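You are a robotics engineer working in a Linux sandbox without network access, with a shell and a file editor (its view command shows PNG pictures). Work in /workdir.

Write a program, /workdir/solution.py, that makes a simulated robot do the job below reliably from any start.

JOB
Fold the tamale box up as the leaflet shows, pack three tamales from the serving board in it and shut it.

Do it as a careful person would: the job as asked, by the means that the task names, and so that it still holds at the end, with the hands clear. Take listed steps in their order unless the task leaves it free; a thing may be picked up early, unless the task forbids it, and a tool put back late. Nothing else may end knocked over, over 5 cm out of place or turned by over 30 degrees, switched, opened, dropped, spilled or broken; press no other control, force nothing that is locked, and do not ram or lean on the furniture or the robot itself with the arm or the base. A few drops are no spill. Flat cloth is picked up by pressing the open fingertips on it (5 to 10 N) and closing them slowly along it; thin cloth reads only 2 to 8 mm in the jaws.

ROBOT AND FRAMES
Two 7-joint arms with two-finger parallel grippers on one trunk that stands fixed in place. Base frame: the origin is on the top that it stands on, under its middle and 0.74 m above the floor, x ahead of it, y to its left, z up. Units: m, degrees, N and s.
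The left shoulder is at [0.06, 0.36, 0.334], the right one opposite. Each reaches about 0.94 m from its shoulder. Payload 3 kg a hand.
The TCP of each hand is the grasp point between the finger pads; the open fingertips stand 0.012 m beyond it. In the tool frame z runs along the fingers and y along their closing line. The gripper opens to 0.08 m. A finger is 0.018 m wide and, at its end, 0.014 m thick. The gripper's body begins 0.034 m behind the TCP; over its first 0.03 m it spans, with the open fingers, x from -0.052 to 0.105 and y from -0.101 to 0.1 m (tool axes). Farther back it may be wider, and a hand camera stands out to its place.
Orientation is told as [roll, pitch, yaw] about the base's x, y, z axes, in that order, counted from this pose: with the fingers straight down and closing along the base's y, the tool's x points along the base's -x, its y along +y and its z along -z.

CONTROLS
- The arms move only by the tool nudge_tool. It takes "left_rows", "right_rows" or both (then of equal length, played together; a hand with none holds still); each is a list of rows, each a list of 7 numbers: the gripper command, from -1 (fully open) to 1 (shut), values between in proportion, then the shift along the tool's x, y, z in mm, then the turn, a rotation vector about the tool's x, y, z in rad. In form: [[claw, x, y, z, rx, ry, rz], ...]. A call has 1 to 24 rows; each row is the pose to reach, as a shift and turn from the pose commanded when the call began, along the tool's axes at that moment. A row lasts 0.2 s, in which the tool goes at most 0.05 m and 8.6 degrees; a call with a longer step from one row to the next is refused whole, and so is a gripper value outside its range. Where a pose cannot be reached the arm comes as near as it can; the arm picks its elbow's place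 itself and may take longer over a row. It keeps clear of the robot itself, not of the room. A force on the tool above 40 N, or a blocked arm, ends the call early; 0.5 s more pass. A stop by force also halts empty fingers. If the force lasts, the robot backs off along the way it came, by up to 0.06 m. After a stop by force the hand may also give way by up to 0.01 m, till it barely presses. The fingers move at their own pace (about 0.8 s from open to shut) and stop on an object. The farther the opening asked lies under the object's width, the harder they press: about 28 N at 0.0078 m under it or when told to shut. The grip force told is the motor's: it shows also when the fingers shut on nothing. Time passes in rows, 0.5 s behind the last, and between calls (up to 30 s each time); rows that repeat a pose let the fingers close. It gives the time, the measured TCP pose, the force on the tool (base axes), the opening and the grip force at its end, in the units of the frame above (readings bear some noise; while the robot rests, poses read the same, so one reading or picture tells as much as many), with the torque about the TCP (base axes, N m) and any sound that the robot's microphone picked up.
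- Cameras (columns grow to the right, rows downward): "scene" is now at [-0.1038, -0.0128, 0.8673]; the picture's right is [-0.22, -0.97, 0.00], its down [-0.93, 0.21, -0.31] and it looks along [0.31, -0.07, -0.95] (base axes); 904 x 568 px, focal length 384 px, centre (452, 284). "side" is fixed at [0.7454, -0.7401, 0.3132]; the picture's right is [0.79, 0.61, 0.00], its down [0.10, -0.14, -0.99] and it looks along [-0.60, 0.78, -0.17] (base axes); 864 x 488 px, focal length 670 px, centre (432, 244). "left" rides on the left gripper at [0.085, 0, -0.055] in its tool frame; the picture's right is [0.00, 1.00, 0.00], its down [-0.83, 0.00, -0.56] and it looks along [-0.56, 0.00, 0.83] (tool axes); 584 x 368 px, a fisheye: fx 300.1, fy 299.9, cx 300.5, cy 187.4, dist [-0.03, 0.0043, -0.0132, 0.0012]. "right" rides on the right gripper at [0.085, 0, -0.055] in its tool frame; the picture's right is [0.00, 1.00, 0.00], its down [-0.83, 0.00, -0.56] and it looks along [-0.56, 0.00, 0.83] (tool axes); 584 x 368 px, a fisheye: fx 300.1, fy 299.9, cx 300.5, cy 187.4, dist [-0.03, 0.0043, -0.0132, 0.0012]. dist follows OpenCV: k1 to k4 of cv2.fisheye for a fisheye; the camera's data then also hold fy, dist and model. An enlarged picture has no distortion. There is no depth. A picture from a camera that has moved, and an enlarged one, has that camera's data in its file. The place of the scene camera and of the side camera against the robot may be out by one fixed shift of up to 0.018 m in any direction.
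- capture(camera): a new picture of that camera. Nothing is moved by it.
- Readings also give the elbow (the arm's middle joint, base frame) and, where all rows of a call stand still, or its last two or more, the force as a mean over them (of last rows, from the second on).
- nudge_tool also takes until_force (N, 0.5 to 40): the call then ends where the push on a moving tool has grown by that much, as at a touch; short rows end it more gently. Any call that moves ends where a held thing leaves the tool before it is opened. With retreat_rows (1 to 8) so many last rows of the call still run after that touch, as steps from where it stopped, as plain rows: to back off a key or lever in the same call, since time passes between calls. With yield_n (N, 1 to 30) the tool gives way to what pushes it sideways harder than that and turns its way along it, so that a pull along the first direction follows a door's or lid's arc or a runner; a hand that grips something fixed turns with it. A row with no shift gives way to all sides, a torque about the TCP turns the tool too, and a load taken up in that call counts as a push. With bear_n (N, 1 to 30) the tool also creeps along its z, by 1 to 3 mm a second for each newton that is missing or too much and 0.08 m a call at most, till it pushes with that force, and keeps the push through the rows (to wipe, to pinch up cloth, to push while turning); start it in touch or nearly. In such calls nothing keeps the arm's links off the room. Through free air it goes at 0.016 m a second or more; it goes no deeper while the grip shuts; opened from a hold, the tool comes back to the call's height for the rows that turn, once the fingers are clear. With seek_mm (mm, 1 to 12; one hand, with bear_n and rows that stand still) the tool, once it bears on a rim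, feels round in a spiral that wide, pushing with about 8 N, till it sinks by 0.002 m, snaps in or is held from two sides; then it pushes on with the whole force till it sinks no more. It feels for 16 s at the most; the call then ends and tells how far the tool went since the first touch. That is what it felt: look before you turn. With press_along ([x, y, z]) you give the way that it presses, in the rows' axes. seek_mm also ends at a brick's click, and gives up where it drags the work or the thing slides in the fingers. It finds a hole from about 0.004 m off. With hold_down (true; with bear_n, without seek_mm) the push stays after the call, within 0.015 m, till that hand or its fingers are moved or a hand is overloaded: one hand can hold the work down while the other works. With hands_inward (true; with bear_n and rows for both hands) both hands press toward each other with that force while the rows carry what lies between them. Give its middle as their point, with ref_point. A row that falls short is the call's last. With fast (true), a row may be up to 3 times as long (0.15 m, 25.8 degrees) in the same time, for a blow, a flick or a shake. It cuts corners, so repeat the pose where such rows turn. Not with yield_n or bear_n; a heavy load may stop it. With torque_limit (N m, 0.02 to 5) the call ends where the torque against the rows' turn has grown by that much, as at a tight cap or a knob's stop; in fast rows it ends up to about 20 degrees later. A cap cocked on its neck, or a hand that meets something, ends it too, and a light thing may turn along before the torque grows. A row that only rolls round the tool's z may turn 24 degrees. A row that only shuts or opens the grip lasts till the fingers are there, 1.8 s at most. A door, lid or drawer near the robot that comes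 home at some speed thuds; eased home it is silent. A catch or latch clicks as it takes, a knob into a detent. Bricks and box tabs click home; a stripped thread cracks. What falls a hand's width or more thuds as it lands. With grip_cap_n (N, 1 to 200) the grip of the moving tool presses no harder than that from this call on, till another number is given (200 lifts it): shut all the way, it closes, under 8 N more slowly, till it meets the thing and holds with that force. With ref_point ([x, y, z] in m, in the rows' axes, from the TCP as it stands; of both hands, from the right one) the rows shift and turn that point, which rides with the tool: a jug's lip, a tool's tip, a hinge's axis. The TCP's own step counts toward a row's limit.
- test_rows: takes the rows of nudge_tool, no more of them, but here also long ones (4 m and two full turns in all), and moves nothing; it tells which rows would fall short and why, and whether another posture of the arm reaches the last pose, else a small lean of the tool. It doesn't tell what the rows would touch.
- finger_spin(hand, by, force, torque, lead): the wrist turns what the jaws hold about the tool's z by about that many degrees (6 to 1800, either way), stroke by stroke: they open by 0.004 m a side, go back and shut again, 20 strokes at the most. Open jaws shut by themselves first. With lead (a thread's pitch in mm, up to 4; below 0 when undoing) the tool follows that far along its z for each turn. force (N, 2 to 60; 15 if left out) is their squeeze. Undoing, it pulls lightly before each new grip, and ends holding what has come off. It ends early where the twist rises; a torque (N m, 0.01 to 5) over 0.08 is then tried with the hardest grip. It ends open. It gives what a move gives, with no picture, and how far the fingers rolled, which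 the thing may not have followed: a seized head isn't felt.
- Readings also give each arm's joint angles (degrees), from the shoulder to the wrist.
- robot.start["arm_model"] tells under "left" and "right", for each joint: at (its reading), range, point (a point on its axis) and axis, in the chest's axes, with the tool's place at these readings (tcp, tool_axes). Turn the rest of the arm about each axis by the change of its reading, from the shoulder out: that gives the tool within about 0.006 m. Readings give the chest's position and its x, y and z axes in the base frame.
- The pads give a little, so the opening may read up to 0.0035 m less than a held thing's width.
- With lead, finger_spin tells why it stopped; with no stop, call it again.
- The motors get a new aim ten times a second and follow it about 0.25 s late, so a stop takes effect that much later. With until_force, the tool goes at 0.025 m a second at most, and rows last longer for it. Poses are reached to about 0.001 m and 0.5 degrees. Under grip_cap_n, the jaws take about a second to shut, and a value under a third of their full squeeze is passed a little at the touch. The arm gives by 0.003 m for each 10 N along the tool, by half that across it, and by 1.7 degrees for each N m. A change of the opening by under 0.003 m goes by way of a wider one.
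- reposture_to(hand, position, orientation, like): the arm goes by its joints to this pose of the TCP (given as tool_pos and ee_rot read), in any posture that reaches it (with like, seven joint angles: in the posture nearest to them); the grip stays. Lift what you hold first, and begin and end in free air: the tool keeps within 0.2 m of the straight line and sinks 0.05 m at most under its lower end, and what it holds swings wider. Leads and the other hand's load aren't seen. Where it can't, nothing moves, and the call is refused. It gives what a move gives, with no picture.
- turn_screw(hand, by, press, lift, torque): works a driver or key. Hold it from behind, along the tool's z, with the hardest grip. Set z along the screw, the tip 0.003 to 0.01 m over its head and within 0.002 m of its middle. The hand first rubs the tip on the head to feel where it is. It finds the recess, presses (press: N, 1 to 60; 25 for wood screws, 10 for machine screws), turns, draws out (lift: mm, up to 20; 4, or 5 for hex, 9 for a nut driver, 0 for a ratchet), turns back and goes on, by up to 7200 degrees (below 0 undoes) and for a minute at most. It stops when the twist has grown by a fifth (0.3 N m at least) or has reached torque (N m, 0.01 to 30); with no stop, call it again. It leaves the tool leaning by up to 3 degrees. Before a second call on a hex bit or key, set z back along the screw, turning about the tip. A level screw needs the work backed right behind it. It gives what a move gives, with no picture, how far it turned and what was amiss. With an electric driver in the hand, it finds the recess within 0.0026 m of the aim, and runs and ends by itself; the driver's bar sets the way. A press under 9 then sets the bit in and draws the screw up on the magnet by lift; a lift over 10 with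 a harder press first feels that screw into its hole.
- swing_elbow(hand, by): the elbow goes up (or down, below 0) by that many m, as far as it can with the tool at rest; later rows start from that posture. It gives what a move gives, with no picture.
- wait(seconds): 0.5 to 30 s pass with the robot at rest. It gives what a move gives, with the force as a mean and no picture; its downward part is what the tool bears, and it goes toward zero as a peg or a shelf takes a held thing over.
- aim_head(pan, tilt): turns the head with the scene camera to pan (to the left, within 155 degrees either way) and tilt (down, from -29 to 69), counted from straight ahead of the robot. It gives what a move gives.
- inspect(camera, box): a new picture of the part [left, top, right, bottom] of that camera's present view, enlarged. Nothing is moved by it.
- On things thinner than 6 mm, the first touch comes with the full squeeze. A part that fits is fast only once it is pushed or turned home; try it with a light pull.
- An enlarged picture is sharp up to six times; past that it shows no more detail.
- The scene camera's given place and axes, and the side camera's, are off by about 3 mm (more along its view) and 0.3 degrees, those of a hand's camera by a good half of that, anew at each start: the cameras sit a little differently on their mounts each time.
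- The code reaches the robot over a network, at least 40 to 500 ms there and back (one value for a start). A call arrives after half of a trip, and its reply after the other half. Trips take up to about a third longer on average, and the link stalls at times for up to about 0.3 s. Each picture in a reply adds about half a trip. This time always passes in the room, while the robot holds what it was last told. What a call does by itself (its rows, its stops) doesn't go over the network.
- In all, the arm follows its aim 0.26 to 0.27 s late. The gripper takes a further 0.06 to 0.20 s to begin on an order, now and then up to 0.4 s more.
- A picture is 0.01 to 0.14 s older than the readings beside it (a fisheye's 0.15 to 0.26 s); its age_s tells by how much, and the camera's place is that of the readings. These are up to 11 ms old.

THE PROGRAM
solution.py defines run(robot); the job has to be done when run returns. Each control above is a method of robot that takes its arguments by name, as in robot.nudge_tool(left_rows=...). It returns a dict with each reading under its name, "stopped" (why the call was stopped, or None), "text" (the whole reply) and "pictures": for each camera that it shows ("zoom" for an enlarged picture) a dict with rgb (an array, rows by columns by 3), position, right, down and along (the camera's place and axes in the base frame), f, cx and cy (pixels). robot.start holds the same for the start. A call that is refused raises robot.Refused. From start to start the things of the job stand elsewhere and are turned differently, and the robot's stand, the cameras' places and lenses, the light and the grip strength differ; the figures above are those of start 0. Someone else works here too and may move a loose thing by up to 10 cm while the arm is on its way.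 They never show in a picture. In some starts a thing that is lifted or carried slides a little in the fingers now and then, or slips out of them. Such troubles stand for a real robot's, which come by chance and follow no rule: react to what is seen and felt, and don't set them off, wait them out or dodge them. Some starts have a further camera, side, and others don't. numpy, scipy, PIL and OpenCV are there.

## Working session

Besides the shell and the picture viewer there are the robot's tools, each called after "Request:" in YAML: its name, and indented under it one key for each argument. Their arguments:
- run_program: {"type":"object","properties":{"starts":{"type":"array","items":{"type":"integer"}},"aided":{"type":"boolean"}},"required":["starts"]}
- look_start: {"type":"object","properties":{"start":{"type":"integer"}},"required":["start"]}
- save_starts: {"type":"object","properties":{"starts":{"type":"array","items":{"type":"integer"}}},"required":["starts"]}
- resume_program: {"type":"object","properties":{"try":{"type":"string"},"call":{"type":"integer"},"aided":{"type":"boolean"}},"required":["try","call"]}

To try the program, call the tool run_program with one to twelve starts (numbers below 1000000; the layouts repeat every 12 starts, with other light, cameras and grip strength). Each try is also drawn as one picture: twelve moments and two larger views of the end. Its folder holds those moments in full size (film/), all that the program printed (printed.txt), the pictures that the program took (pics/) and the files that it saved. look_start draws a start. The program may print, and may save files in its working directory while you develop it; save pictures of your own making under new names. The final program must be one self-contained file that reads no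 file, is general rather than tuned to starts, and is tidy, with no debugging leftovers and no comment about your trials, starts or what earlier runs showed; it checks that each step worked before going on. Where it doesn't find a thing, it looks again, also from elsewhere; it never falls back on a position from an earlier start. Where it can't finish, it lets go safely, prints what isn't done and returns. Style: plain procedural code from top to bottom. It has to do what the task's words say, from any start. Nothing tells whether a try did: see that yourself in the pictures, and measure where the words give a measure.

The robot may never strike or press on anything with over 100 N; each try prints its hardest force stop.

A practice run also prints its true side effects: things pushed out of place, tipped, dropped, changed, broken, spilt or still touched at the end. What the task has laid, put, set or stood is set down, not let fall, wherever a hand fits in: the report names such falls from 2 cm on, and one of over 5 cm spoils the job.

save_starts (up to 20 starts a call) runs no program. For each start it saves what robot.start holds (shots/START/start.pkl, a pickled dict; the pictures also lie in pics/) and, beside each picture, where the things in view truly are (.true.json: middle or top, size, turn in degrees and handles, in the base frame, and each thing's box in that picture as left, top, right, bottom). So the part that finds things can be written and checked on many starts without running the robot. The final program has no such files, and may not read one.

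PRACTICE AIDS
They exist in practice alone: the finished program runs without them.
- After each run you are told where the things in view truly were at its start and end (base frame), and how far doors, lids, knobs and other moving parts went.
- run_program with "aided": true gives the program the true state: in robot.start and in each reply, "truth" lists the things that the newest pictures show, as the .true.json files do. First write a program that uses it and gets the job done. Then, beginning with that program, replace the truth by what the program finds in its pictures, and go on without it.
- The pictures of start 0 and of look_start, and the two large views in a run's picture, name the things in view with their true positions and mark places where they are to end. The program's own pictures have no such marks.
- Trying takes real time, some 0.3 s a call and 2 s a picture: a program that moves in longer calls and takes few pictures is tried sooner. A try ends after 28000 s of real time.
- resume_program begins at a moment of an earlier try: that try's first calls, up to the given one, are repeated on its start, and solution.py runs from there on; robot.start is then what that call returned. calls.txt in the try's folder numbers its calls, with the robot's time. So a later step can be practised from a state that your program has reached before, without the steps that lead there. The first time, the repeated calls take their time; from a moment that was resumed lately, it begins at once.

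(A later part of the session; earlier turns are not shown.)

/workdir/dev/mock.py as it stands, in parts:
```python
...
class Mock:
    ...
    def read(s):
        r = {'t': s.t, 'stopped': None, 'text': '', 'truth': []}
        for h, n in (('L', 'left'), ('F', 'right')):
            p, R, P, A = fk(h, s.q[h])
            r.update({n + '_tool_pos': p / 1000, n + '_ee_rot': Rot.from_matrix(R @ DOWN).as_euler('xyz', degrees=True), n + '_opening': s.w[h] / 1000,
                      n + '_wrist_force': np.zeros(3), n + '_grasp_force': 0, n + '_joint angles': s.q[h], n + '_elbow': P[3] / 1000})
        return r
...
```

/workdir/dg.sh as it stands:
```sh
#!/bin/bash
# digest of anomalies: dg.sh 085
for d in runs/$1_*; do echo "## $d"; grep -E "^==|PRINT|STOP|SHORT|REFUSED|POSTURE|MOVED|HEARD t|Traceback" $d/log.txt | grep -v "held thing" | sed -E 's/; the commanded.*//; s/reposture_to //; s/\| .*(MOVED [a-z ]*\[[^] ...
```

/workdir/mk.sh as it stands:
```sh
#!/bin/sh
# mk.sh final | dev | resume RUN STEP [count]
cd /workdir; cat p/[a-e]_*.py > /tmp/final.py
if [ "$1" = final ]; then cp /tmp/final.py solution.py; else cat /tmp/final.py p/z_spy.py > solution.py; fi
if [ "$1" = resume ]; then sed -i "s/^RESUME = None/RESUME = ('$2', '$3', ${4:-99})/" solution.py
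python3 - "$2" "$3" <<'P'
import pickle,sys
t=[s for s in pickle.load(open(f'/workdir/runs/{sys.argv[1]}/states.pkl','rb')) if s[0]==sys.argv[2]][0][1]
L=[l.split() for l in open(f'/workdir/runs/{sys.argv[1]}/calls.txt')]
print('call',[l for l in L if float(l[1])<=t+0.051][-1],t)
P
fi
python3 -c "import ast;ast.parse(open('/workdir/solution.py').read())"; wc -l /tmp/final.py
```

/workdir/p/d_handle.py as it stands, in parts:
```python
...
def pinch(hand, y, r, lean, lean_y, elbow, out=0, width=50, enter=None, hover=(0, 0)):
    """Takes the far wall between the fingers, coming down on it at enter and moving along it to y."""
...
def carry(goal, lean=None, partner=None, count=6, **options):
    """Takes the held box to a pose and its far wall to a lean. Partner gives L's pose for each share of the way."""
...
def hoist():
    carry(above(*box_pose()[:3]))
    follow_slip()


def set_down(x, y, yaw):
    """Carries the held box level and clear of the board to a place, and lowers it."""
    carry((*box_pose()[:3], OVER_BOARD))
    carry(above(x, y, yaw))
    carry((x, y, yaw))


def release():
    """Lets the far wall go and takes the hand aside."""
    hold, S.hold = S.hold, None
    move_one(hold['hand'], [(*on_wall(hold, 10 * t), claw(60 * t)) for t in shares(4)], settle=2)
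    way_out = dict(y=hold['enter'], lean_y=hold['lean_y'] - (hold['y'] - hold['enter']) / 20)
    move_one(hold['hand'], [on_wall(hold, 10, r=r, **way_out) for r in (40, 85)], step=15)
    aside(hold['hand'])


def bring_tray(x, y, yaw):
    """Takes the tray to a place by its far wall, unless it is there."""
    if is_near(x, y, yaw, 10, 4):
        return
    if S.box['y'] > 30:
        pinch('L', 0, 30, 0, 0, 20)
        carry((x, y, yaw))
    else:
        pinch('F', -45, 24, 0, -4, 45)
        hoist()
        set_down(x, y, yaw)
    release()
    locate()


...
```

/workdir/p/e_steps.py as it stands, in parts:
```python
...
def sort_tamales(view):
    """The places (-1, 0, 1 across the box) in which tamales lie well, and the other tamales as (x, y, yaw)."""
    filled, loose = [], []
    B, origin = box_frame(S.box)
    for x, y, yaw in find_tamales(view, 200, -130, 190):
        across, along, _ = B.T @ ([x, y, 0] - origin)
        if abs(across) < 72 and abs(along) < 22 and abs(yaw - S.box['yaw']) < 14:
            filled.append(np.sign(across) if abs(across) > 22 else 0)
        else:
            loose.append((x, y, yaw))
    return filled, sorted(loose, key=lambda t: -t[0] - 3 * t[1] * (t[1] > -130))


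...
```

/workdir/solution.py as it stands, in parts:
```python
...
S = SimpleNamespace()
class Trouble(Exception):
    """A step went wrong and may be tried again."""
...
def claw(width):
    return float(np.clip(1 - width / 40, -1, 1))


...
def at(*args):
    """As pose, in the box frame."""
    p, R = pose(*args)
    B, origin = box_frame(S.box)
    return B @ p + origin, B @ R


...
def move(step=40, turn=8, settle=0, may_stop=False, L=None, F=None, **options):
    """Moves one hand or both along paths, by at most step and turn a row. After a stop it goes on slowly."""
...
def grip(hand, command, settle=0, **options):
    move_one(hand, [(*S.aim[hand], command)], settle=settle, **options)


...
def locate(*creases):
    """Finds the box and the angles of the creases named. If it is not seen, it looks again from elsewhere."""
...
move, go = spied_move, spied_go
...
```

Request:
run_program:
  starts: [80,82]
  aided: true

```text
start 80: the program ran to its end; ended at 928 s after 406 calls; force stops 2, the hardest at 40 N; side effects: tamale was let fall 2 cm into its place; tamale was let fall 2 cm into its place; picture: runs/091_start80/film.png
truly, at the start (base frame, m): tamale box middle [0.192, -0.109, 0.002], turned -172.0 degrees; tamale middle [0.228, 0.195, 0.022], turned -175.0 degrees; tamale box inside top [0.192, -0.111, 0.003], turned -172.0 degrees; tamale middle [0.146, 0.195, 0.022], turned -180.0 degrees; tamale middle [0.064, 0.195, 0.022], turned 175.0 degrees; box leaflet middle [0.49, -0.182, 0.133], turned -80.0 degrees; door lever middle [0.772, 0.612, 0.281], turned to -0.0 degrees (shut 0.0, open 40.0); tamale box left back ear middle [0.318, -0.193, 0.002], turned to 0.0 degrees (shut 90.0, open 0.0); tamale box left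 side middle [0.304, -0.094, 0.002], turned to -0.0 degrees (shut 90.0, open 0.0); tamale box left lid wing middle [0.32, -0.293, 0.002], turned to 0.0 degrees (shut 90.0, open 0.0); tamale box left front ear middle [0.291, 0.005, 0.002], turned to -0.0 degrees (shut 90.0, open 0.0); tamale box back wall middle [0.206, -0.209, 0.002], turned to -0.0 degrees (shut 90.0, open 0.0); tamale box lid middle [0.219, -0.304, 0.002], turned to 0.0 degrees (shut 90.0, open 0.0); tamale box front wall middle [0.179, -0.009, 0.002], turned to -0.0 degrees (shut 90.0, open 0.0); tamale box wall top middle [0.175, 0.02, 0.002], turned to -0.0 degrees (shut 90.0, open 0.0)
truly, at the end (base frame, m): tamale box middle [0.25, 0.05, 0.002], turned 179.0 degrees; tamale middle [0.247, 0.062, 0.013], turned 179.0 degrees; tamale box inside top [0.25, 0.048, 0.003], turned 179.0 degrees; tamale middle [0.289, 0.046, 0.013], turned 179.0 degrees; tamale middle [0.206, 0.037, 0.013], turned -180.0 degrees; tamale box wall top middle [0.251, 0.121, 0.055], turned to 82.9 degrees (shut 90.0, open 0.0); tamale box left front ear middle [0.308, 0.12, 0.029], turned to 89.6 degrees (shut 90.0, open 0.0); tamale box lid flap middle [0.251, 0.113, 0.042], turned to 90.2 degrees (shut 90.0, open 0.0); tamale box front wall middle [0.251, 0.124, 0.028], turned to 89.5 degrees (shut 90.0, open 0.0); tamale box inner wall middle [0.251, 0.117, 0.029], turned to 96.4 degrees (shut 90.0, open 0.0); tamale box left lid wing middle [0.33, 0.046, 0.04], turned to 95.3 degrees (shut 90.0, open 0.0); box leaflet middle [0.49, -0.182, 0.133], turned -80.0 degrees; tamale box right front ear middle [0.193, 0.122, 0.029], turned to 89.6 degrees (shut 90.0, open 0.0); tamale box left side middle [0.337, 0.049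, 0.028], turned to 89.0 degrees (shut 90.0, open 0.0); tamale box lid middle [0.25, 0.043, 0.059], turned to 88.6 degrees (shut 90.0, open 0.0); serving board middle [0.146, 0.195, 0.006], turned -90.0 degrees
truly, parts that move: door lever turns from 0 (shut) to 40 (open) degrees: -0 at the start, -0 to -0 on the way, -0 at the end; tamale box left back ear turns from 90 (shut) to 0 (open) degrees: 0 at the start, 0 to 172 on the way, 89.4 at the end; tamale box left side turns from 90 (shut) to 0 (open) degrees: -0 at the start, -0 to 115 on the way, 89 at the end; tamale box left lid wing turns from 90 (shut) to 0 (open) degrees: 0 at the start, 0 to 172 on the way, 95.3 at the end; tamale box left front ear turns from 90 (shut) to 0 (open) degrees: -0 at the start, -0 to 129.6 on the way, 89.6 at the end; tamale box back wall turns from 90 (shut) to 0 (open) degrees: -0 at the start, -9.3 to 90.5 on the way, 87.3 at the end; tamale box lid turns from 90 (shut) to 0 (open) degrees: 0 at the start, -1.9 to 88.6 on the way, 88.6 at the end; tamale box front wall turns from 90 (shut) to 0 (open) degrees: -0 at the start, -5 to 90.6 on the way, 89.5 at the end
[736] Trying to pack three tamales: staged drop.
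[804] Trying to pack three tamales: staged drop.
[928] The box is folded, packed with three tamales and shut.

start 82: the program ran to its end; ended at 1011 s after 475 calls; force stops 2, the hardest at 40 N; side effects: none; picture: runs/091_start82/film.png
truly, at the start (base frame, m): tamale box middle [0.199, 0.117, 0.002], turned 9.0 degrees; tamale middle [0.072, -0.195, 0.022], turned 5.0 degrees; tamale box inside top [0.198, 0.118, 0.003], turned 9.0 degrees; tamale middle [0.154, -0.195, 0.022], turned 0.0 degrees; tamale middle [0.236, -0.195, 0.022], turned -5.0 degrees; tamale box right front ear middle [0.326, 0.035, 0.002], turned to -0.0 degrees (shut 90.0, open 0.0); tamale box right side middle [0.311, 0.134, 0.002], turned to -0.0 degrees (shut 90.0, open 0.0); tamale box right back ear middle [0.295, 0.233, 0.002], turned to 0.0 degrees (shut 90.0, open 0.0)
truly, at the end (base frame, m): tamale box middle [0.254, -0.041, 0.002], turned -2.0 degrees; tamale middle [0.223, -0.066, 0.013], turned 54.0 degrees; tamale box inside top [0.254, -0.039, 0.003], turned -2.0 degrees; tamale middle [0.291, -0.048, 0.013], turned 28.0 degrees; tamale middle [0.072, -0.195, 0.022], turned 5.0 degrees; tamale box lid flap middle [0.262, 0.202, 0.115], turned to 59.8 degrees (shut 90.0, open 0.0); tamale box wall top middle [0.252, -0.112, 0.055], turned to 86.3 degrees (shut 90.0, open 0.0); tamale box right front ear middle [0.31, -0.114, 0.029], turned to 89.6 degrees (shut 90.0, open 0.0); tamale box right lid wing middle [0.34, 0.131, 0.079], turned to 95.4 degrees (shut 90.0, open 0.0); tamale box front wall middle [0.252, -0.115, 0.028], turned to 89.5 degrees (shut 90.0, open 0.0); tamale box inner wall middle [0.252, -0.108, 0.029],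 turned to 92.9 degrees (shut 90.0, open 0.0); tamale box lid middle [0.26, 0.14, 0.06], turned to -1.2 degrees (shut 90.0, open 0.0); tamale box right side middle [0.341, -0.044, 0.028], turned to 88.9 degrees (shut 90.0, open 0.0); tamale box left front ear middle [0.194, -0.11, 0.029], turned to 89.6 degrees (shut 90.0, open 0.0); tamale box left lid wing middle [0.18, 0.136, 0.079], turned to 94.5 degrees (shut 90.0, open 0.0); serving board middle [0.154, -0.195, 0.006], turned 90.0 degrees
truly, parts that move: tamale box right front ear turns from 90 (shut) to 0 (open) degrees: -0 at the start, -0 to 127.6 on the way, 89.6 at the end; tamale box right side turns from 90 (shut) to 0 (open) degrees: -0 at the start, -0 to 116 on the way, 88.9 at the end; tamale box right back ear turns from 90 (shut) to 0 (open) degrees: 0 at the start, 0 to 172 on the way, 90.9 at the end; tamale box right lid wing turns from 90 (shut) to 0 (open) degrees: 0 at the start, 0 to 172 on the way, 95.4 at the end; tamale box inner wall turns from 90 (shut) to 0 (open) degrees: -0 at the start, -6.7 to 106.8 on the way, 92.9 at the end; tamale box wall top turns from 90 (shut) to 0 (open) degrees: -0 at the start, -0 to 97.9 on the way, 86.3 at the end; tamale box front wall turns from 90 (shut) to 0 (open) degrees: -0 at the start, -5.1 to 90.5 on the way, 89.5 at the end; tamale box left front ear turns from 90 (shut) to 0 (open) degrees: -0 at the start, -33.8 to 121.9 on the way, 89.6 at the end
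[720] Trying to pack three tamales: staged drop.
[781] Trying to pack three tamales: a finger met something beside the tamale.
[842] Trying to pack three tamales: a finger met something beside the tamale.
[905] Trying to pack three tamales: a finger met something beside the tamale.
[934] Trying to pack three tamales: a finger met something beside the tamale.
[1000] Trying to pack three tamales: a finger met something beside the tamale.
[1010] Stopped: six attempts failed. Not done: pack three tamales, shut the box.
```

```bash
cd /workdir && for s in 80 82; do sed -n '/== pack/,/== shut/p' runs/091_start$s/log.txt | grep -vE "withdraw|clear_hands|measure|pack:" | cut -c1-130 | head -48; done
```

```text
== pack three tamales t=710.8
   tamales #63 64,-194,6 144,-194,-3 226,-194,-6 | true 228,-195,-5,22 146,-195,0,22 64,-195,5,22
take_tamale:1375 t=716 L=81,235,270 f=0,-0,0 w=58.1 |  box=244,-43,-2
take_tamale:1376 t=721 go L  |  box=244,-43,-2
   fit [227.1 -195.1 19.3 -7.6 -8.4] 0.128
take_tamale:1381 t=724 L=-11,-153,43 f=-0,-0,-1 w=58.1 |  box=244,-43,-2
take_tamale:1383 t=726 L=-11,-153,18 f=-0,-1,-0 w=58.1 |  box=244,-43,-2
take_tamale:1386 t=728 L=-11,-154,18 f=0,0,-0 w=33.8 |  box=244,-43,-2
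take_tamale:1389 t=729 L=-11,-154,82 f=-0,0,-1 w=33.8 |  box=244,-43,-2
put_tamale:1656 t=732 L=-10,-50,83 f=-0,0,-1 w=33.8 |  box=244,-43,-2
put_tamale:1656 t=733 L=-11,-51,67 f=0,0,-1 w=33.8 |  box=244,-43,-2
put_tamale:1657 t=736 L=-11,-51,67 f=0,-0,0 w=54.4 |  box=244,-43,-2
PRINT Trying to pack three tamales: staged drop.
   tamales #66 64,-194,6 144,-194,-3 242,-94,24 | true 231,-88,-2,46 146,-195,0,22 64,-195,5,22
take_tamale:1375 t=751 L=81,235,270 f=0,-0,0 w=57.6 |  box=244,-43,-2
take_tamale:1376 t=755 go L  |  box=244,-43,-2
   fit [145.9 -195.3 24.6 -0.1 0.5] 0.13
take_tamale:1381 t=758 L=-94,-157,42 f=0,-0,-1 w=57.6 |  box=244,-43,-2
take_tamale:1383 t=760 L=-93,-157,18 f=-0,0,-0 w=57.6 |  box=244,-43,-2
take_tamale:1386 t=762 L=-93,-157,18 f=0,0,-0 w=33.4 |  box=244,-43,-2
take_tamale:1389 t=764 L=-92,-157,82 f=-0,0,-0 w=33.4 |  box=244,-43,-2
put_tamale:1397 t=767 L=35,2,82 f=-0,-0,0 w=33.4 |  box=244,-43,-2
put_tamale:1400 t=770 L=37,3,33 f=0,-0,-0 w=33.4 |  box=244,-43,-2
lay_tamale:1064 t=771 L=36,3,32 f=-1,1,-0 w=33.4 |  box=244,-43,-2
lay_tamale:1064 t=773 L=37,3,32 f=0,1,1 w=33.4 |  box=244,-43,-2
lay_tamale:1064 t=774 L=37,2,33 f=-0,-0,2 w=33.4 |  box=244,-43,-2
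lay_tamale:1068 t=776 L=36,3,32 f=0,1,3 w=40.8 |  box=243,-44,-2
put_tamale:1402 t=778 L=37,2,128 f=-1,-0,-1 w=40.8 |  box=243,-44,-2
   tamales #71 64,-194,6 278,-38,3 242,-74,18 | true 238,-71,0,38 282,-41,-2,13 64,-195,5,22
take_tamale:1375 t=784 L=83,236,270 f=0,0,0 w=57.8 |  box=243,-44,-2
take_tamale:1376 t=788 go L  |  box=243,-44,-2
   fit [64.0 -194.4 20.4 3.9 -6.8] 0.13
take_tamale:1381 t=791 L=-174,-156,43 f=0,0,-0 w=57.8 |  box=243,-44,-2
take_tamale:1383 t=793 L=-173,-158,18 f=-0,1,-0 w=57.8 |  box=243,-44,-2
take_tamale:1386 t=795 L=-173,-158,18 f=-0,0,0 w=33.6 |  box=243,-44,-2
take_tamale:1389 t=797 L=-173,-158,82 f=0,1,-1 w=33.6 |  box=243,-44,-2
put_tamale:1656 t=800 L=6,-99,82 f=0,0,-0 w=33.6 |  box=243,-44,-2
put_tamale:1656 t=802 L=5,-99,66 f=0,0,-1 w=33.6 |  box=243,-44,-2
put_tamale:1657 t=804 L=5,-99,66 f=0,0,-0 w=54.4 |  box=243,-44,-2
PRINT Trying to pack three tamales: staged drop.
   tamales #74 254,-150,-24 278,-40,-3 232,-54,-3 | true 238,-56,-1,13 282,-41,-2,13 245,-146,-2,47
take_tamale:1375 t=819 L=83,236,270 f=-0,-0,0 w=57.4 |  box=243,-44,-2
take_tamale:1376 t=823 go L  |  box=243,-44,-2
   fit [243.5 -147.5 47.8 -2.2 30.2] 0.118
take_tamale:1381 t=826 L=4,-105,103 f=-0,-0,0 w=57.4 |  box=243,-44,-2
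take_tamale:1383 t=829 L=4,-105,42 f=-0,0,1 w=57.4 |  box=243,-44,-2
take_tamale:1386 t=832 L=4,-104,42 f=0,-0,-0 w=33.9 |  box=243,-44,-2
take_tamale:1389 t=834 L=4,-105,117 f=-0,-1,-1 w=33.9 |  box=243,-44,-2
== pack three tamales t=696.3
   tamales #62 154,-196,-3 236,-194,-6 74,-196,6 | true 72,-195,5,22 154,-195,0,22 236,-195,-5,22
take_tamale:1375 t=701 L=81,235,270 f=-0,0,0 w=58.4 |  box=245,-42,-2
take_tamale:1376 t=706 go L  |  box=245,-42,-2
   fit [237.0 -193.8 21.9 -5.3 -4.0] 0.13
take_tamale:1381 t=708 L=-5,-152,42 f=0,-0,-0 w=58.4 |  box=245,-42,-2
take_tamale:1383 t=710 L=-4,-152,18 f=0,-1,0 w=58.4 |  box=245,-42,-2
take_tamale:1386 t=712 L=-4,-152,18 f=-0,0,-0 w=33.4 |  box=245,-42,-2
take_tamale:1389 t=714 L=-5,-151,83 f=-0,-1,-1 w=33.4 |  box=245,-42,-2
put_tamale:1656 t=716 L=-10,-51,82 f=-0,0,-0 w=33.4 |  box=245,-42,-2
put_tamale:1656 t=718 L=-9,-51,66 f=-0,0,-1 w=33.4 |  box=245,-42,-2
put_tamale:1657 t=720 L=-9,-51,66 f=-0,-0,-0 w=54.6 |  box=245,-42,-2
PRINT Trying to pack three tamales: staged drop.
   tamales #65 154,-196,-3 74,-196,6 248,-96,27 | true 236,-89,-2,47 154,-195,0,22 72,-195,5,22
take_tamale:1375 t=735 L=82,235,270 f=0,-0,0 w=57.3 |  box=245,-42,-2
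take_tamale:1376 t=739 go L  |  box=245,-42,-2
   fit [156.1 -196.3 23.7 -0.4 -1.2] 0.13
take_tamale:1381 t=742 L=-85,-157,43 f=0,-0,-0 w=57.3 |  box=245,-42,-2
take_tamale:1383 t=744 L=-85,-157,18 f=0,-0,0 w=57.3 |  box=245,-42,-2
take_tamale:1386 t=746 L=-85,-157,18 f=-0,0,0 w=33.5 |  box=245,-42,-2
take_tamale:1389 t=748 L=-85,-158,82 f=0,-0,-1 w=33.5 |  box=245,-42,-2
put_tamale:1397 t=751 L=37,2,82 f=-0,1,-0 w=33.5 |  box=245,-42,-2
put_tamale:1400 t=754 L=37,3,34 f=-1,-0,-0 w=33.5 |  box=245,-42,-2
lay_tamale:1064 t=755 L=37,3,33 f=1,-1,-2 w=33.5 |  box=245,-42,-2
lay_tamale:1064 t=756 L=38,3,28 f=1,-1,1 w=33.5 |  box=245,-42,-2
lay_tamale:1064 t=758 L=37,3,28 f=-1,-0,0 w=33.5 |  box=244,-43,-2
lay_tamale:1068 t=760 L=37,3,28 f=0,0,-0 w=40.4 |  box=244,-43,-2
put_tamale:1402 t=762 L=37,4,129 f=-1,0,1 w=40.4 |  box=244,-43,-2
   tamales #70 74,-196,6 250,-58,27 294,-42,24 | true 255,-58,29,13 297,-42,20,13 72,-195,5,22
take_tamale:1375 t=768 L=82,236,270 f=-0,0,-0 w=41.6 |  box=244,-43,-2
take_tamale:1376 t=771 go L  |  box=244,-43,-2
   fit [297.8 -40.2 10.2 19.4 -8.7] 0.094
take_tamale:1381 t=773 L=55,5,50 f=-1,5,23 w=41.4 |  box=244,-43,-2 tilt=1
take_tamale:1383 t=775 L=53,6,23 f=-0,1,1 w=41.4 | back=32 box=257,-42,-4
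take_tamale:1386 t=778 L=53,6,23 f=0,0,1 w=23.7 |  box=257,-42,-4
take_tamale:1391 t=780 L=53,6,23 f=0,0,0 w=41.7 |  box=257,-42,-4
take_tamale:1383 t=781 L=53,6,23 f=-0,0,1 w=41.7 |  box=257,-42,-4
PRINT Trying to pack three tamales: a finger met something beside the tamale.
pinch:941 t=793 F=84,-184,190 f=-0,-0,-0 w=49.6 |  box=263,-40,-4
pinch:942 t=796 go F  |  box=263,-40,-4
pinch:944 t=799 F=86,-45,26 f=-0,-0,-0 w=49.6 |  box=263,-40,-4
pinch:946 t=801 F=86,-46,25 f=-0,-0,0 w=23.8 |  box=263,-40,-4
pinch:947 t=804 F=86,-46,26 f=-0,0,0 w=2.8 |  box=262,-41,-4
hoist:979 t=807 F=86,-45,27 f=-0,-0,-2 w=2.8 |  box=263,-40,-4 up=78 tilt=2
set_down:985 t=812 F=86,-45,27 f=0,0,-2 w=2.8 |  box=263,-41,-4 up=78 tilt=2
set_down:986 t=815 F=87,-45,26 f=-0,0,-2 w=2.8 |  box=246,-42,-2 up=77 tilt=2
set_down:987 t=818 F=86,-45,26 f=0,-0,1 w=2.8 |  box=244,-42,-2
release:993 t=820 F=97,-45,25 f=-0,-0,-0 w=59.8 |  box=244,-42,-2
```

```bash
cd /workdir && python3 - <<'P'
s=open('p/e_steps.py').read()
s=s.replace("-t[0] - 3 * t[1] * (t[1] > -130))","-t[0] - 3 * t[1])")
s=s.replace('''and the other tamales as (x, y, yaw)."""''','''and the others as (x, y, yaw), nearest first."""''')
open('p/e_steps.py','w').write(s)
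s=open('p/d_handle.py').read()
old=s[s.index("        pinch('L', 0, 30, 0, 0, 20)"):s.index("    release()\n    locate()")]
s=s.replace(old,'''        pinch('L', 0, 30, 0, 0, 20)
    else:
        pinch('F', -45, 24, 0, -4, 45)
    if S.box['y'] > -55:
        carry((x, y, yaw))
    else:
        hoist()
        set_down(x, y, yaw)
''').replace('"""Takes the tray to a place by its far wall, unless it is there."""','"""Takes the tray to a place by its far wall, unless it is there. It is lifted where the board is in the way."""')
open('p/d_handle.py','w').write(s)
P
./mk.sh dev && cat >> solution.py <<'P'
_put=put_tamale; DROPS=[(-10,-52),None,(5,-95)][::-1]
def put_tamale(slot,sag):
    d=DROPS.pop() if DROPS else None
    if not d: return _put(slot,sag)
    move(L=[at(*d,82,-90,0,7)],step=20,settle=2); move(L=[at(*d,66,-90,0,7)],step=10,settle=2); S.hold=None
    grip('L',claw(55),5); raise Trouble('staged drop')
P
./dg.sh 088 8 | grep -v "is folded\|== shut" | cut -c1-110; grep -A3 -B12 "not bent far" runs/088_start72/log.txt | grep -E "measure|raise_panel:9" | cut -c1-150
```

```text
1552 /tmp/final.py
## runs/088_start47
== roll the front over t=290.8
   STOP in row 1 (right hand): the force on the tool passed its limit at 40 N (the readings are from after the
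## runs/088_start71
== raise the far wall t=41.5
   STOP in row 8 (left hand): the force on the tool passed its limit at 40 N (the readings are from after the 
   STOP in row 2 (left hand): the force on the tool passed its limit at 40 N (the readings are from after the 
== pack three tamales t=676.5
  PRINT Trying to pack three tamales: a finger met something beside the tamale.
  withdraw:1020 t=763 L=-170,-156,15 f=-0,-0,1 w=69.8 MOVED serving board [3.0 0.0 0.0]
  PRINT (moved) shut the box
## runs/088_start72
== raise the far wall t=42.4
   STOP in row 4 (right hand): the force on the tool passed its limit at 40 N (the readings are from after the
   STOP in row 5 (right hand): the force on the tool passed its limit at 40 N (the readings are from after the
   STOP in row 6 (left hand): the force on the tool passed its limit at 40 N (the readings are from after the 
== fold the far wing t=546.2
   STOP in row 16 (left hand): the force on the tool passed its limit at 48 N (the readings are from after the
  PRINT Trying to fold the far wing: the card is not bent far enough.
## runs/088_start73
== raise the far wall t=38.5
   STOP in row 9 (right hand): the force on the tool passed its limit at 40 N (the readings are from after the
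== raise the near wall t=137.3
   STOP in row 6 (left hand): the force on the tool passed its limit at 40 N (the readings are from after the 
== crease the front t=254.7
   STOP in row 13 (left hand): the force on the tool passed its limit at 40 N (the readings are from after the
== pack three tamales t=652.9
  PRINT Trying to pack three tamales: the tamale slipped out of the fingers.
## runs/088_start75
== raise the far wall t=39.1
   STOP in row 9 (right hand): the force on the tool passed its limit at 40 N (the readings are from after the
== crease the front t=273.9
   STOP in row 8 (left hand): the force on the tool passed its limit at 40 N (the readings are from after the 
== fold the back ears in t=364.5
  PRINT Trying to fold the back ears in: the box slipped out of the fingers.
  PRINT Trying to fold the back ears in: the box has slid to the tips of the fingers.
   SHORT left row 2 (row 2: the arm would meet the robot's body; short by 0.005 m and 0.0 degrees)
## runs/088_start76
  push_leaflet:764 t=42 F=238,75,18 f=-2,-0,3 w=80.1 MOVED box leaflet [36.0 -13.0 0.0]
== raise the far wall t=87.7
   STOP in row 5 (left hand): the force on the tool passed its limit at 40 N (the readings are from after the 
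## runs/088_start78
  push_leaflet:764 t=41 F=173,99,18 f=-2,-0,3 w=79.8 MOVED box leaflet [29.0 3.0 0.0]
== raise the far wall t=85.5
   STOP in row 7 (right hand): the force on the tool passed its limit at 40 N (the readings are from after the
== pack three tamales t=801.6
  PRINT Trying to pack three tamales: a finger met something beside the tamale.
  withdraw:1020 t=904 L=-176,-159,15 f=0,-0,1 w=69.7 MOVED serving board [4.0 0.0 0.0]
## runs/088_start79
== raise the near wall t=148.6
   STOP in row 5 (left hand): the force on the tool passed its limit at 40 N (the readings are from after the 
## runs/088_start80
== crease the front t=274.2
   STOP in row 14 (left hand): the force on the tool passed its limit at 40 N (the readings are from after the
## runs/088_start81
  push_leaflet:764 t=38 F=192,-75,18 f=-1,0,2 w=80.2 MOVED box leaflet [23.0 0.0 0.0]
== crease the front t=320.3
   STOP in row 7 (left hand): the force on the tool passed its limit at 40 N (the readings are from after the 
== pack three tamales t=737.7
  PRINT Trying to pack three tamales: a finger met something beside the tamale.
## runs/088_start82
== raise the far wall t=42.2
   STOP in row 3 (right hand): the force on the tool passed its limit at 40 N (the readings are from after the
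  PRINT (moved) shut the box
## runs/088_start86
  push_leaflet:764 t=37 F=223,11,19 f=-2,1,3 w=80.2 MOVED box leaflet [40.0 -1.0 0.0]
== crease the front t=300.3
   STOP in row 11 (left hand): the force on the tool passed its limit at 40 N (the readings are from after the
== raise the front t=323.2
  raise_front:1180 t=336 F=-15,-76,90 f=0,-3,-2 w=2.7 MOVED box leaflet [3.0 0.0 0.0]
raise_panel:901 t=602 L=112,202,72 f=0,1,-0 w=0.0 | Fw=24 box=168,-26,-3
   measure #55 S share=0.99 err [-0.6 1.6 0.1] Fw=25(24) cpu=0.3
   measure #56 S share=0.99 err [-0.4 1.5 0.2] F=90(89) Fw=25(24) cpu=0.6
```

Request:
run_program:
  starts: [80,82]
  aided: true

```text
start 80: the program ran to its end; ended at 976 s after 430 calls; force stops 1, the hardest at 40 N; side effects: tamale was let fall 3 cm into its place; picture: runs/092_start80/film.png
truly, at the start (base frame, m): tamale box middle [0.192, -0.109, 0.002], turned -172.0 degrees; tamale middle [0.228, 0.195, 0.022], turned -175.0 degrees; tamale box inside top [0.192, -0.111, 0.003], turned -172.0 degrees; tamale middle [0.146, 0.195, 0.022], turned -180.0 degrees; tamale middle [0.064, 0.195, 0.022], turned 175.0 degrees; box leaflet middle [0.49, -0.182, 0.133], turned -80.0 degrees; door lever middle [0.772, 0.612, 0.281], turned to -0.0 degrees (shut 0.0, open 40.0); tamale box left back ear middle [0.318, -0.193, 0.002], turned to 0.0 degrees (shut 90.0, open 0.0); tamale box left side middle [0.304, -0.094, 0.002], turned to -0.0 degrees (shut 90.0, open 0.0); tamale box left lid wing middle [0.32, -0.293, 0.002], turned to 0.0 degrees (shut 90.0, open 0.0); tamale box left front ear middle [0.291, 0.005, 0.002], turned to -0.0 degrees (shut 90.0, open 0.0); tamale box back wall middle [0.206,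 -0.209, 0.002], turned to -0.0 degrees (shut 90.0, open 0.0); tamale box lid middle [0.219, -0.304, 0.002], turned to 0.0 degrees (shut 90.0, open 0.0); tamale box front wall middle [0.179, -0.009, 0.002], turned to -0.0 degrees (shut 90.0, open 0.0); tamale box wall top middle [0.175, 0.02, 0.002], turned to -0.0 degrees (shut 90.0, open 0.0)
truly, at the end (base frame, m): tamale box middle [0.244, 0.047, 0.002], turned -179.0 degrees; tamale middle [0.301, 0.058, 0.013], turned -173.0 degrees; tamale box inside top [0.244, 0.045, 0.003], turned -179.0 degrees; tamale middle [0.188, 0.038, 0.013], turned -180.0 degrees; tamale middle [0.245, 0.044, 0.013], turned -179.0 degrees; tamale box wall top middle [0.242, 0.118, 0.055], turned to 83.4 degrees (shut 90.0, open 0.0); tamale box left front ear middle [0.3, 0.119, 0.028], turned to 89.6 degrees (shut 90.0, open 0.0); tamale box front wall middle [0.242, 0.121, 0.028], turned to 89.5 degrees (shut 90.0, open 0.0); tamale box inner wall middle [0.242, 0.114, 0.029], turned to 95.8 degrees (shut 90.0, open 0.0); tamale box lid flap middle [0.242, 0.11, 0.031], turned to 87.4 degrees (shut 90.0, open 0.0); box leaflet middle [0.49, -0.182, 0.133], turned -80.0 degrees; tamale box left lid wing middle [0.325, 0.045, 0.034], turned to 91.6 degrees (shut 90.0, open 0.0); tamale box left side middle [0.331, 0.049, 0.028], turned to 89.3 degrees (shut 90.0, open 0.0); tamale box right front ear middle [0.185, 0.116, 0.028], turned to 89.6 degrees (shut 90.0, open 0.0); tamale box lid middle [0.244, 0.04, 0.054], turned to 92.4 degrees (shut 90.0, open 0.0); serving board middle [0.146, 0.195, 0.006], turned -90.0 degrees
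truly, parts that move: door lever turns from 0 (shut) to 40 (open) degrees: -0 at the start, -0 to -0 on the way, -0 at the end; tamale box left back ear turns from 90 (shut) to 0 (open) degrees: 0 at the start, -0.2 to 172 on the way, 89.7 at the end; tamale box left side turns from 90 (shut) to 0 (open) degrees: -0 at the start, -0 to 114.9 on the way, 89.3 at the end; tamale box left lid wing turns from 90 (shut) to 0 (open) degrees: 0 at the start, 0 to 172 on the way, 91.6 at the end; tamale box left front ear turns from 90 (shut) to 0 (open) degrees: -0 at the start, -0 to 129.3 on the way, 89.6 at the end; tamale box back wall turns from 90 (shut) to 0 (open) degrees: -0 at the start, -9.7 to 90.5 on the way, 88 at the end; tamale box lid turns from 90 (shut) to 0 (open) degrees: 0 at the start, -2.4 to 92.4 on the way, 92.4 at the end; tamale box front wall turns from 90 (shut) to 0 (open) degrees: -0 at the start, -4.9 to 90.6 on the way, 89.5 at the end
[740] Trying to pack three tamales: staged drop.
[808] Trying to pack three tamales: staged drop.
[975] The box is folded, packed with three tamales and shut.

start 82: the program ran to its end; ended at 1082 s after 487 calls; force stops 2, the hardest at 40 N; side effects: tamale was let fall 3 cm into its place; picture: runs/092_start82/film.png
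truly, at the start (base frame, m): tamale box middle [0.199, 0.117, 0.002], turned 9.0 degrees; tamale middle [0.072, -0.195, 0.022], turned 5.0 degrees; tamale box inside top [0.198, 0.118, 0.003], turned 9.0 degrees; tamale middle [0.154, -0.195, 0.022], turned 0.0 degrees; tamale middle [0.236, -0.195, 0.022], turned -5.0 degrees; tamale box right front ear middle [0.326, 0.035, 0.002], turned to -0.0 degrees (shut 90.0, open 0.0); tamale box right side middle [0.311, 0.134, 0.002], turned to -0.0 degrees (shut 90.0, open 0.0); tamale box right back ear middle [0.295, 0.233, 0.002], turned to 0.0 degrees (shut 90.0, open 0.0)
truly, at the end (base frame, m): tamale box middle [0.247, -0.048, 0.002], turned 0.0 degrees; tamale middle [0.303, -0.056, 0.013], turned -3.0 degrees; tamale box inside top [0.247, -0.046, 0.003], turned 0.0 degrees; tamale middle [0.191, -0.036, 0.013], turned -1.0 degrees; tamale middle [0.247, -0.043, 0.013], turned 0.0 degrees; tamale box wall top middle [0.247, -0.119, 0.055], turned to 84.6 degrees (shut 90.0, open 0.0); tamale box right front ear middle [0.304, -0.119, 0.028], turned to 89.6 degrees (shut 90.0, open 0.0); tamale box front wall middle [0.247, -0.122, 0.028], turned to 89.5 degrees (shut 90.0, open 0.0); tamale box inner wall middle [0.247, -0.115, 0.029], turned to 94.6 degrees (shut 90.0, open 0.0); tamale box lid flap middle [0.247, -0.111, 0.03], turned to 86.5 degrees (shut 90.0, open 0.0); tamale box right lid wing middle [0.327, -0.044, 0.033], turned to 95.2 degrees (shut 90.0, open 0.0); tamale box right side middle [0.333, -0.048, 0.028], turned to 89.4 degrees (shut 90.0, open 0.0); tamale box left front ear middle [0.189, -0.119, 0.028], turned to 89.6 degrees (shut 90.0, open 0.0); tamale box lid middle [0.247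, -0.041, 0.053], turned to 93.3 degrees (shut 90.0, open 0.0); serving board middle [0.154, -0.195, 0.006], turned 90.0 degrees; tamale box left lid wing middle [0.166, -0.044, 0.033], turned to 95.0 degrees (shut 90.0, open 0.0)
truly, parts that move: tamale box right front ear turns from 90 (shut) to 0 (open) degrees: -0 at the start, -0 to 126.6 on the way, 89.6 at the end; tamale box right side turns from 90 (shut) to 0 (open) degrees: -0 at the start, -0 to 115 on the way, 89.4 at the end; tamale box right back ear turns from 90 (shut) to 0 (open) degrees: 0 at the start, -0.1 to 172 on the way, 89.6 at the end; tamale box right lid wing turns from 90 (shut) to 0 (open) degrees: 0 at the start, 0 to 172 on the way, 95.2 at the end; tamale box inner wall turns from 90 (shut) to 0 (open) degrees: -0 at the start, -6.9 to 101.3 on the way, 94.6 at the end; tamale box wall top turns from 90 (shut) to 0 (open) degrees: -0 at the start, -0 to 97.9 on the way, 84.6 at the end; tamale box front wall turns from 90 (shut) to 0 (open) degrees: -0 at the start, -6 to 90.5 on the way, 89.5 at the end; tamale box left front ear turns from 90 (shut) to 0 (open) degrees: -0 at the start, -33.7 to 122.8 on the way, 89.6 at the end
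[300] Trying to crease the front: the card is not bent far enough.
[383] Trying to raise the front: the card is not bent far enough.
[851] Trying to pack three tamales: staged drop.
[918] Trying to pack three tamales: staged drop.
[1082] The box is folded, packed with three tamales and shut.
```

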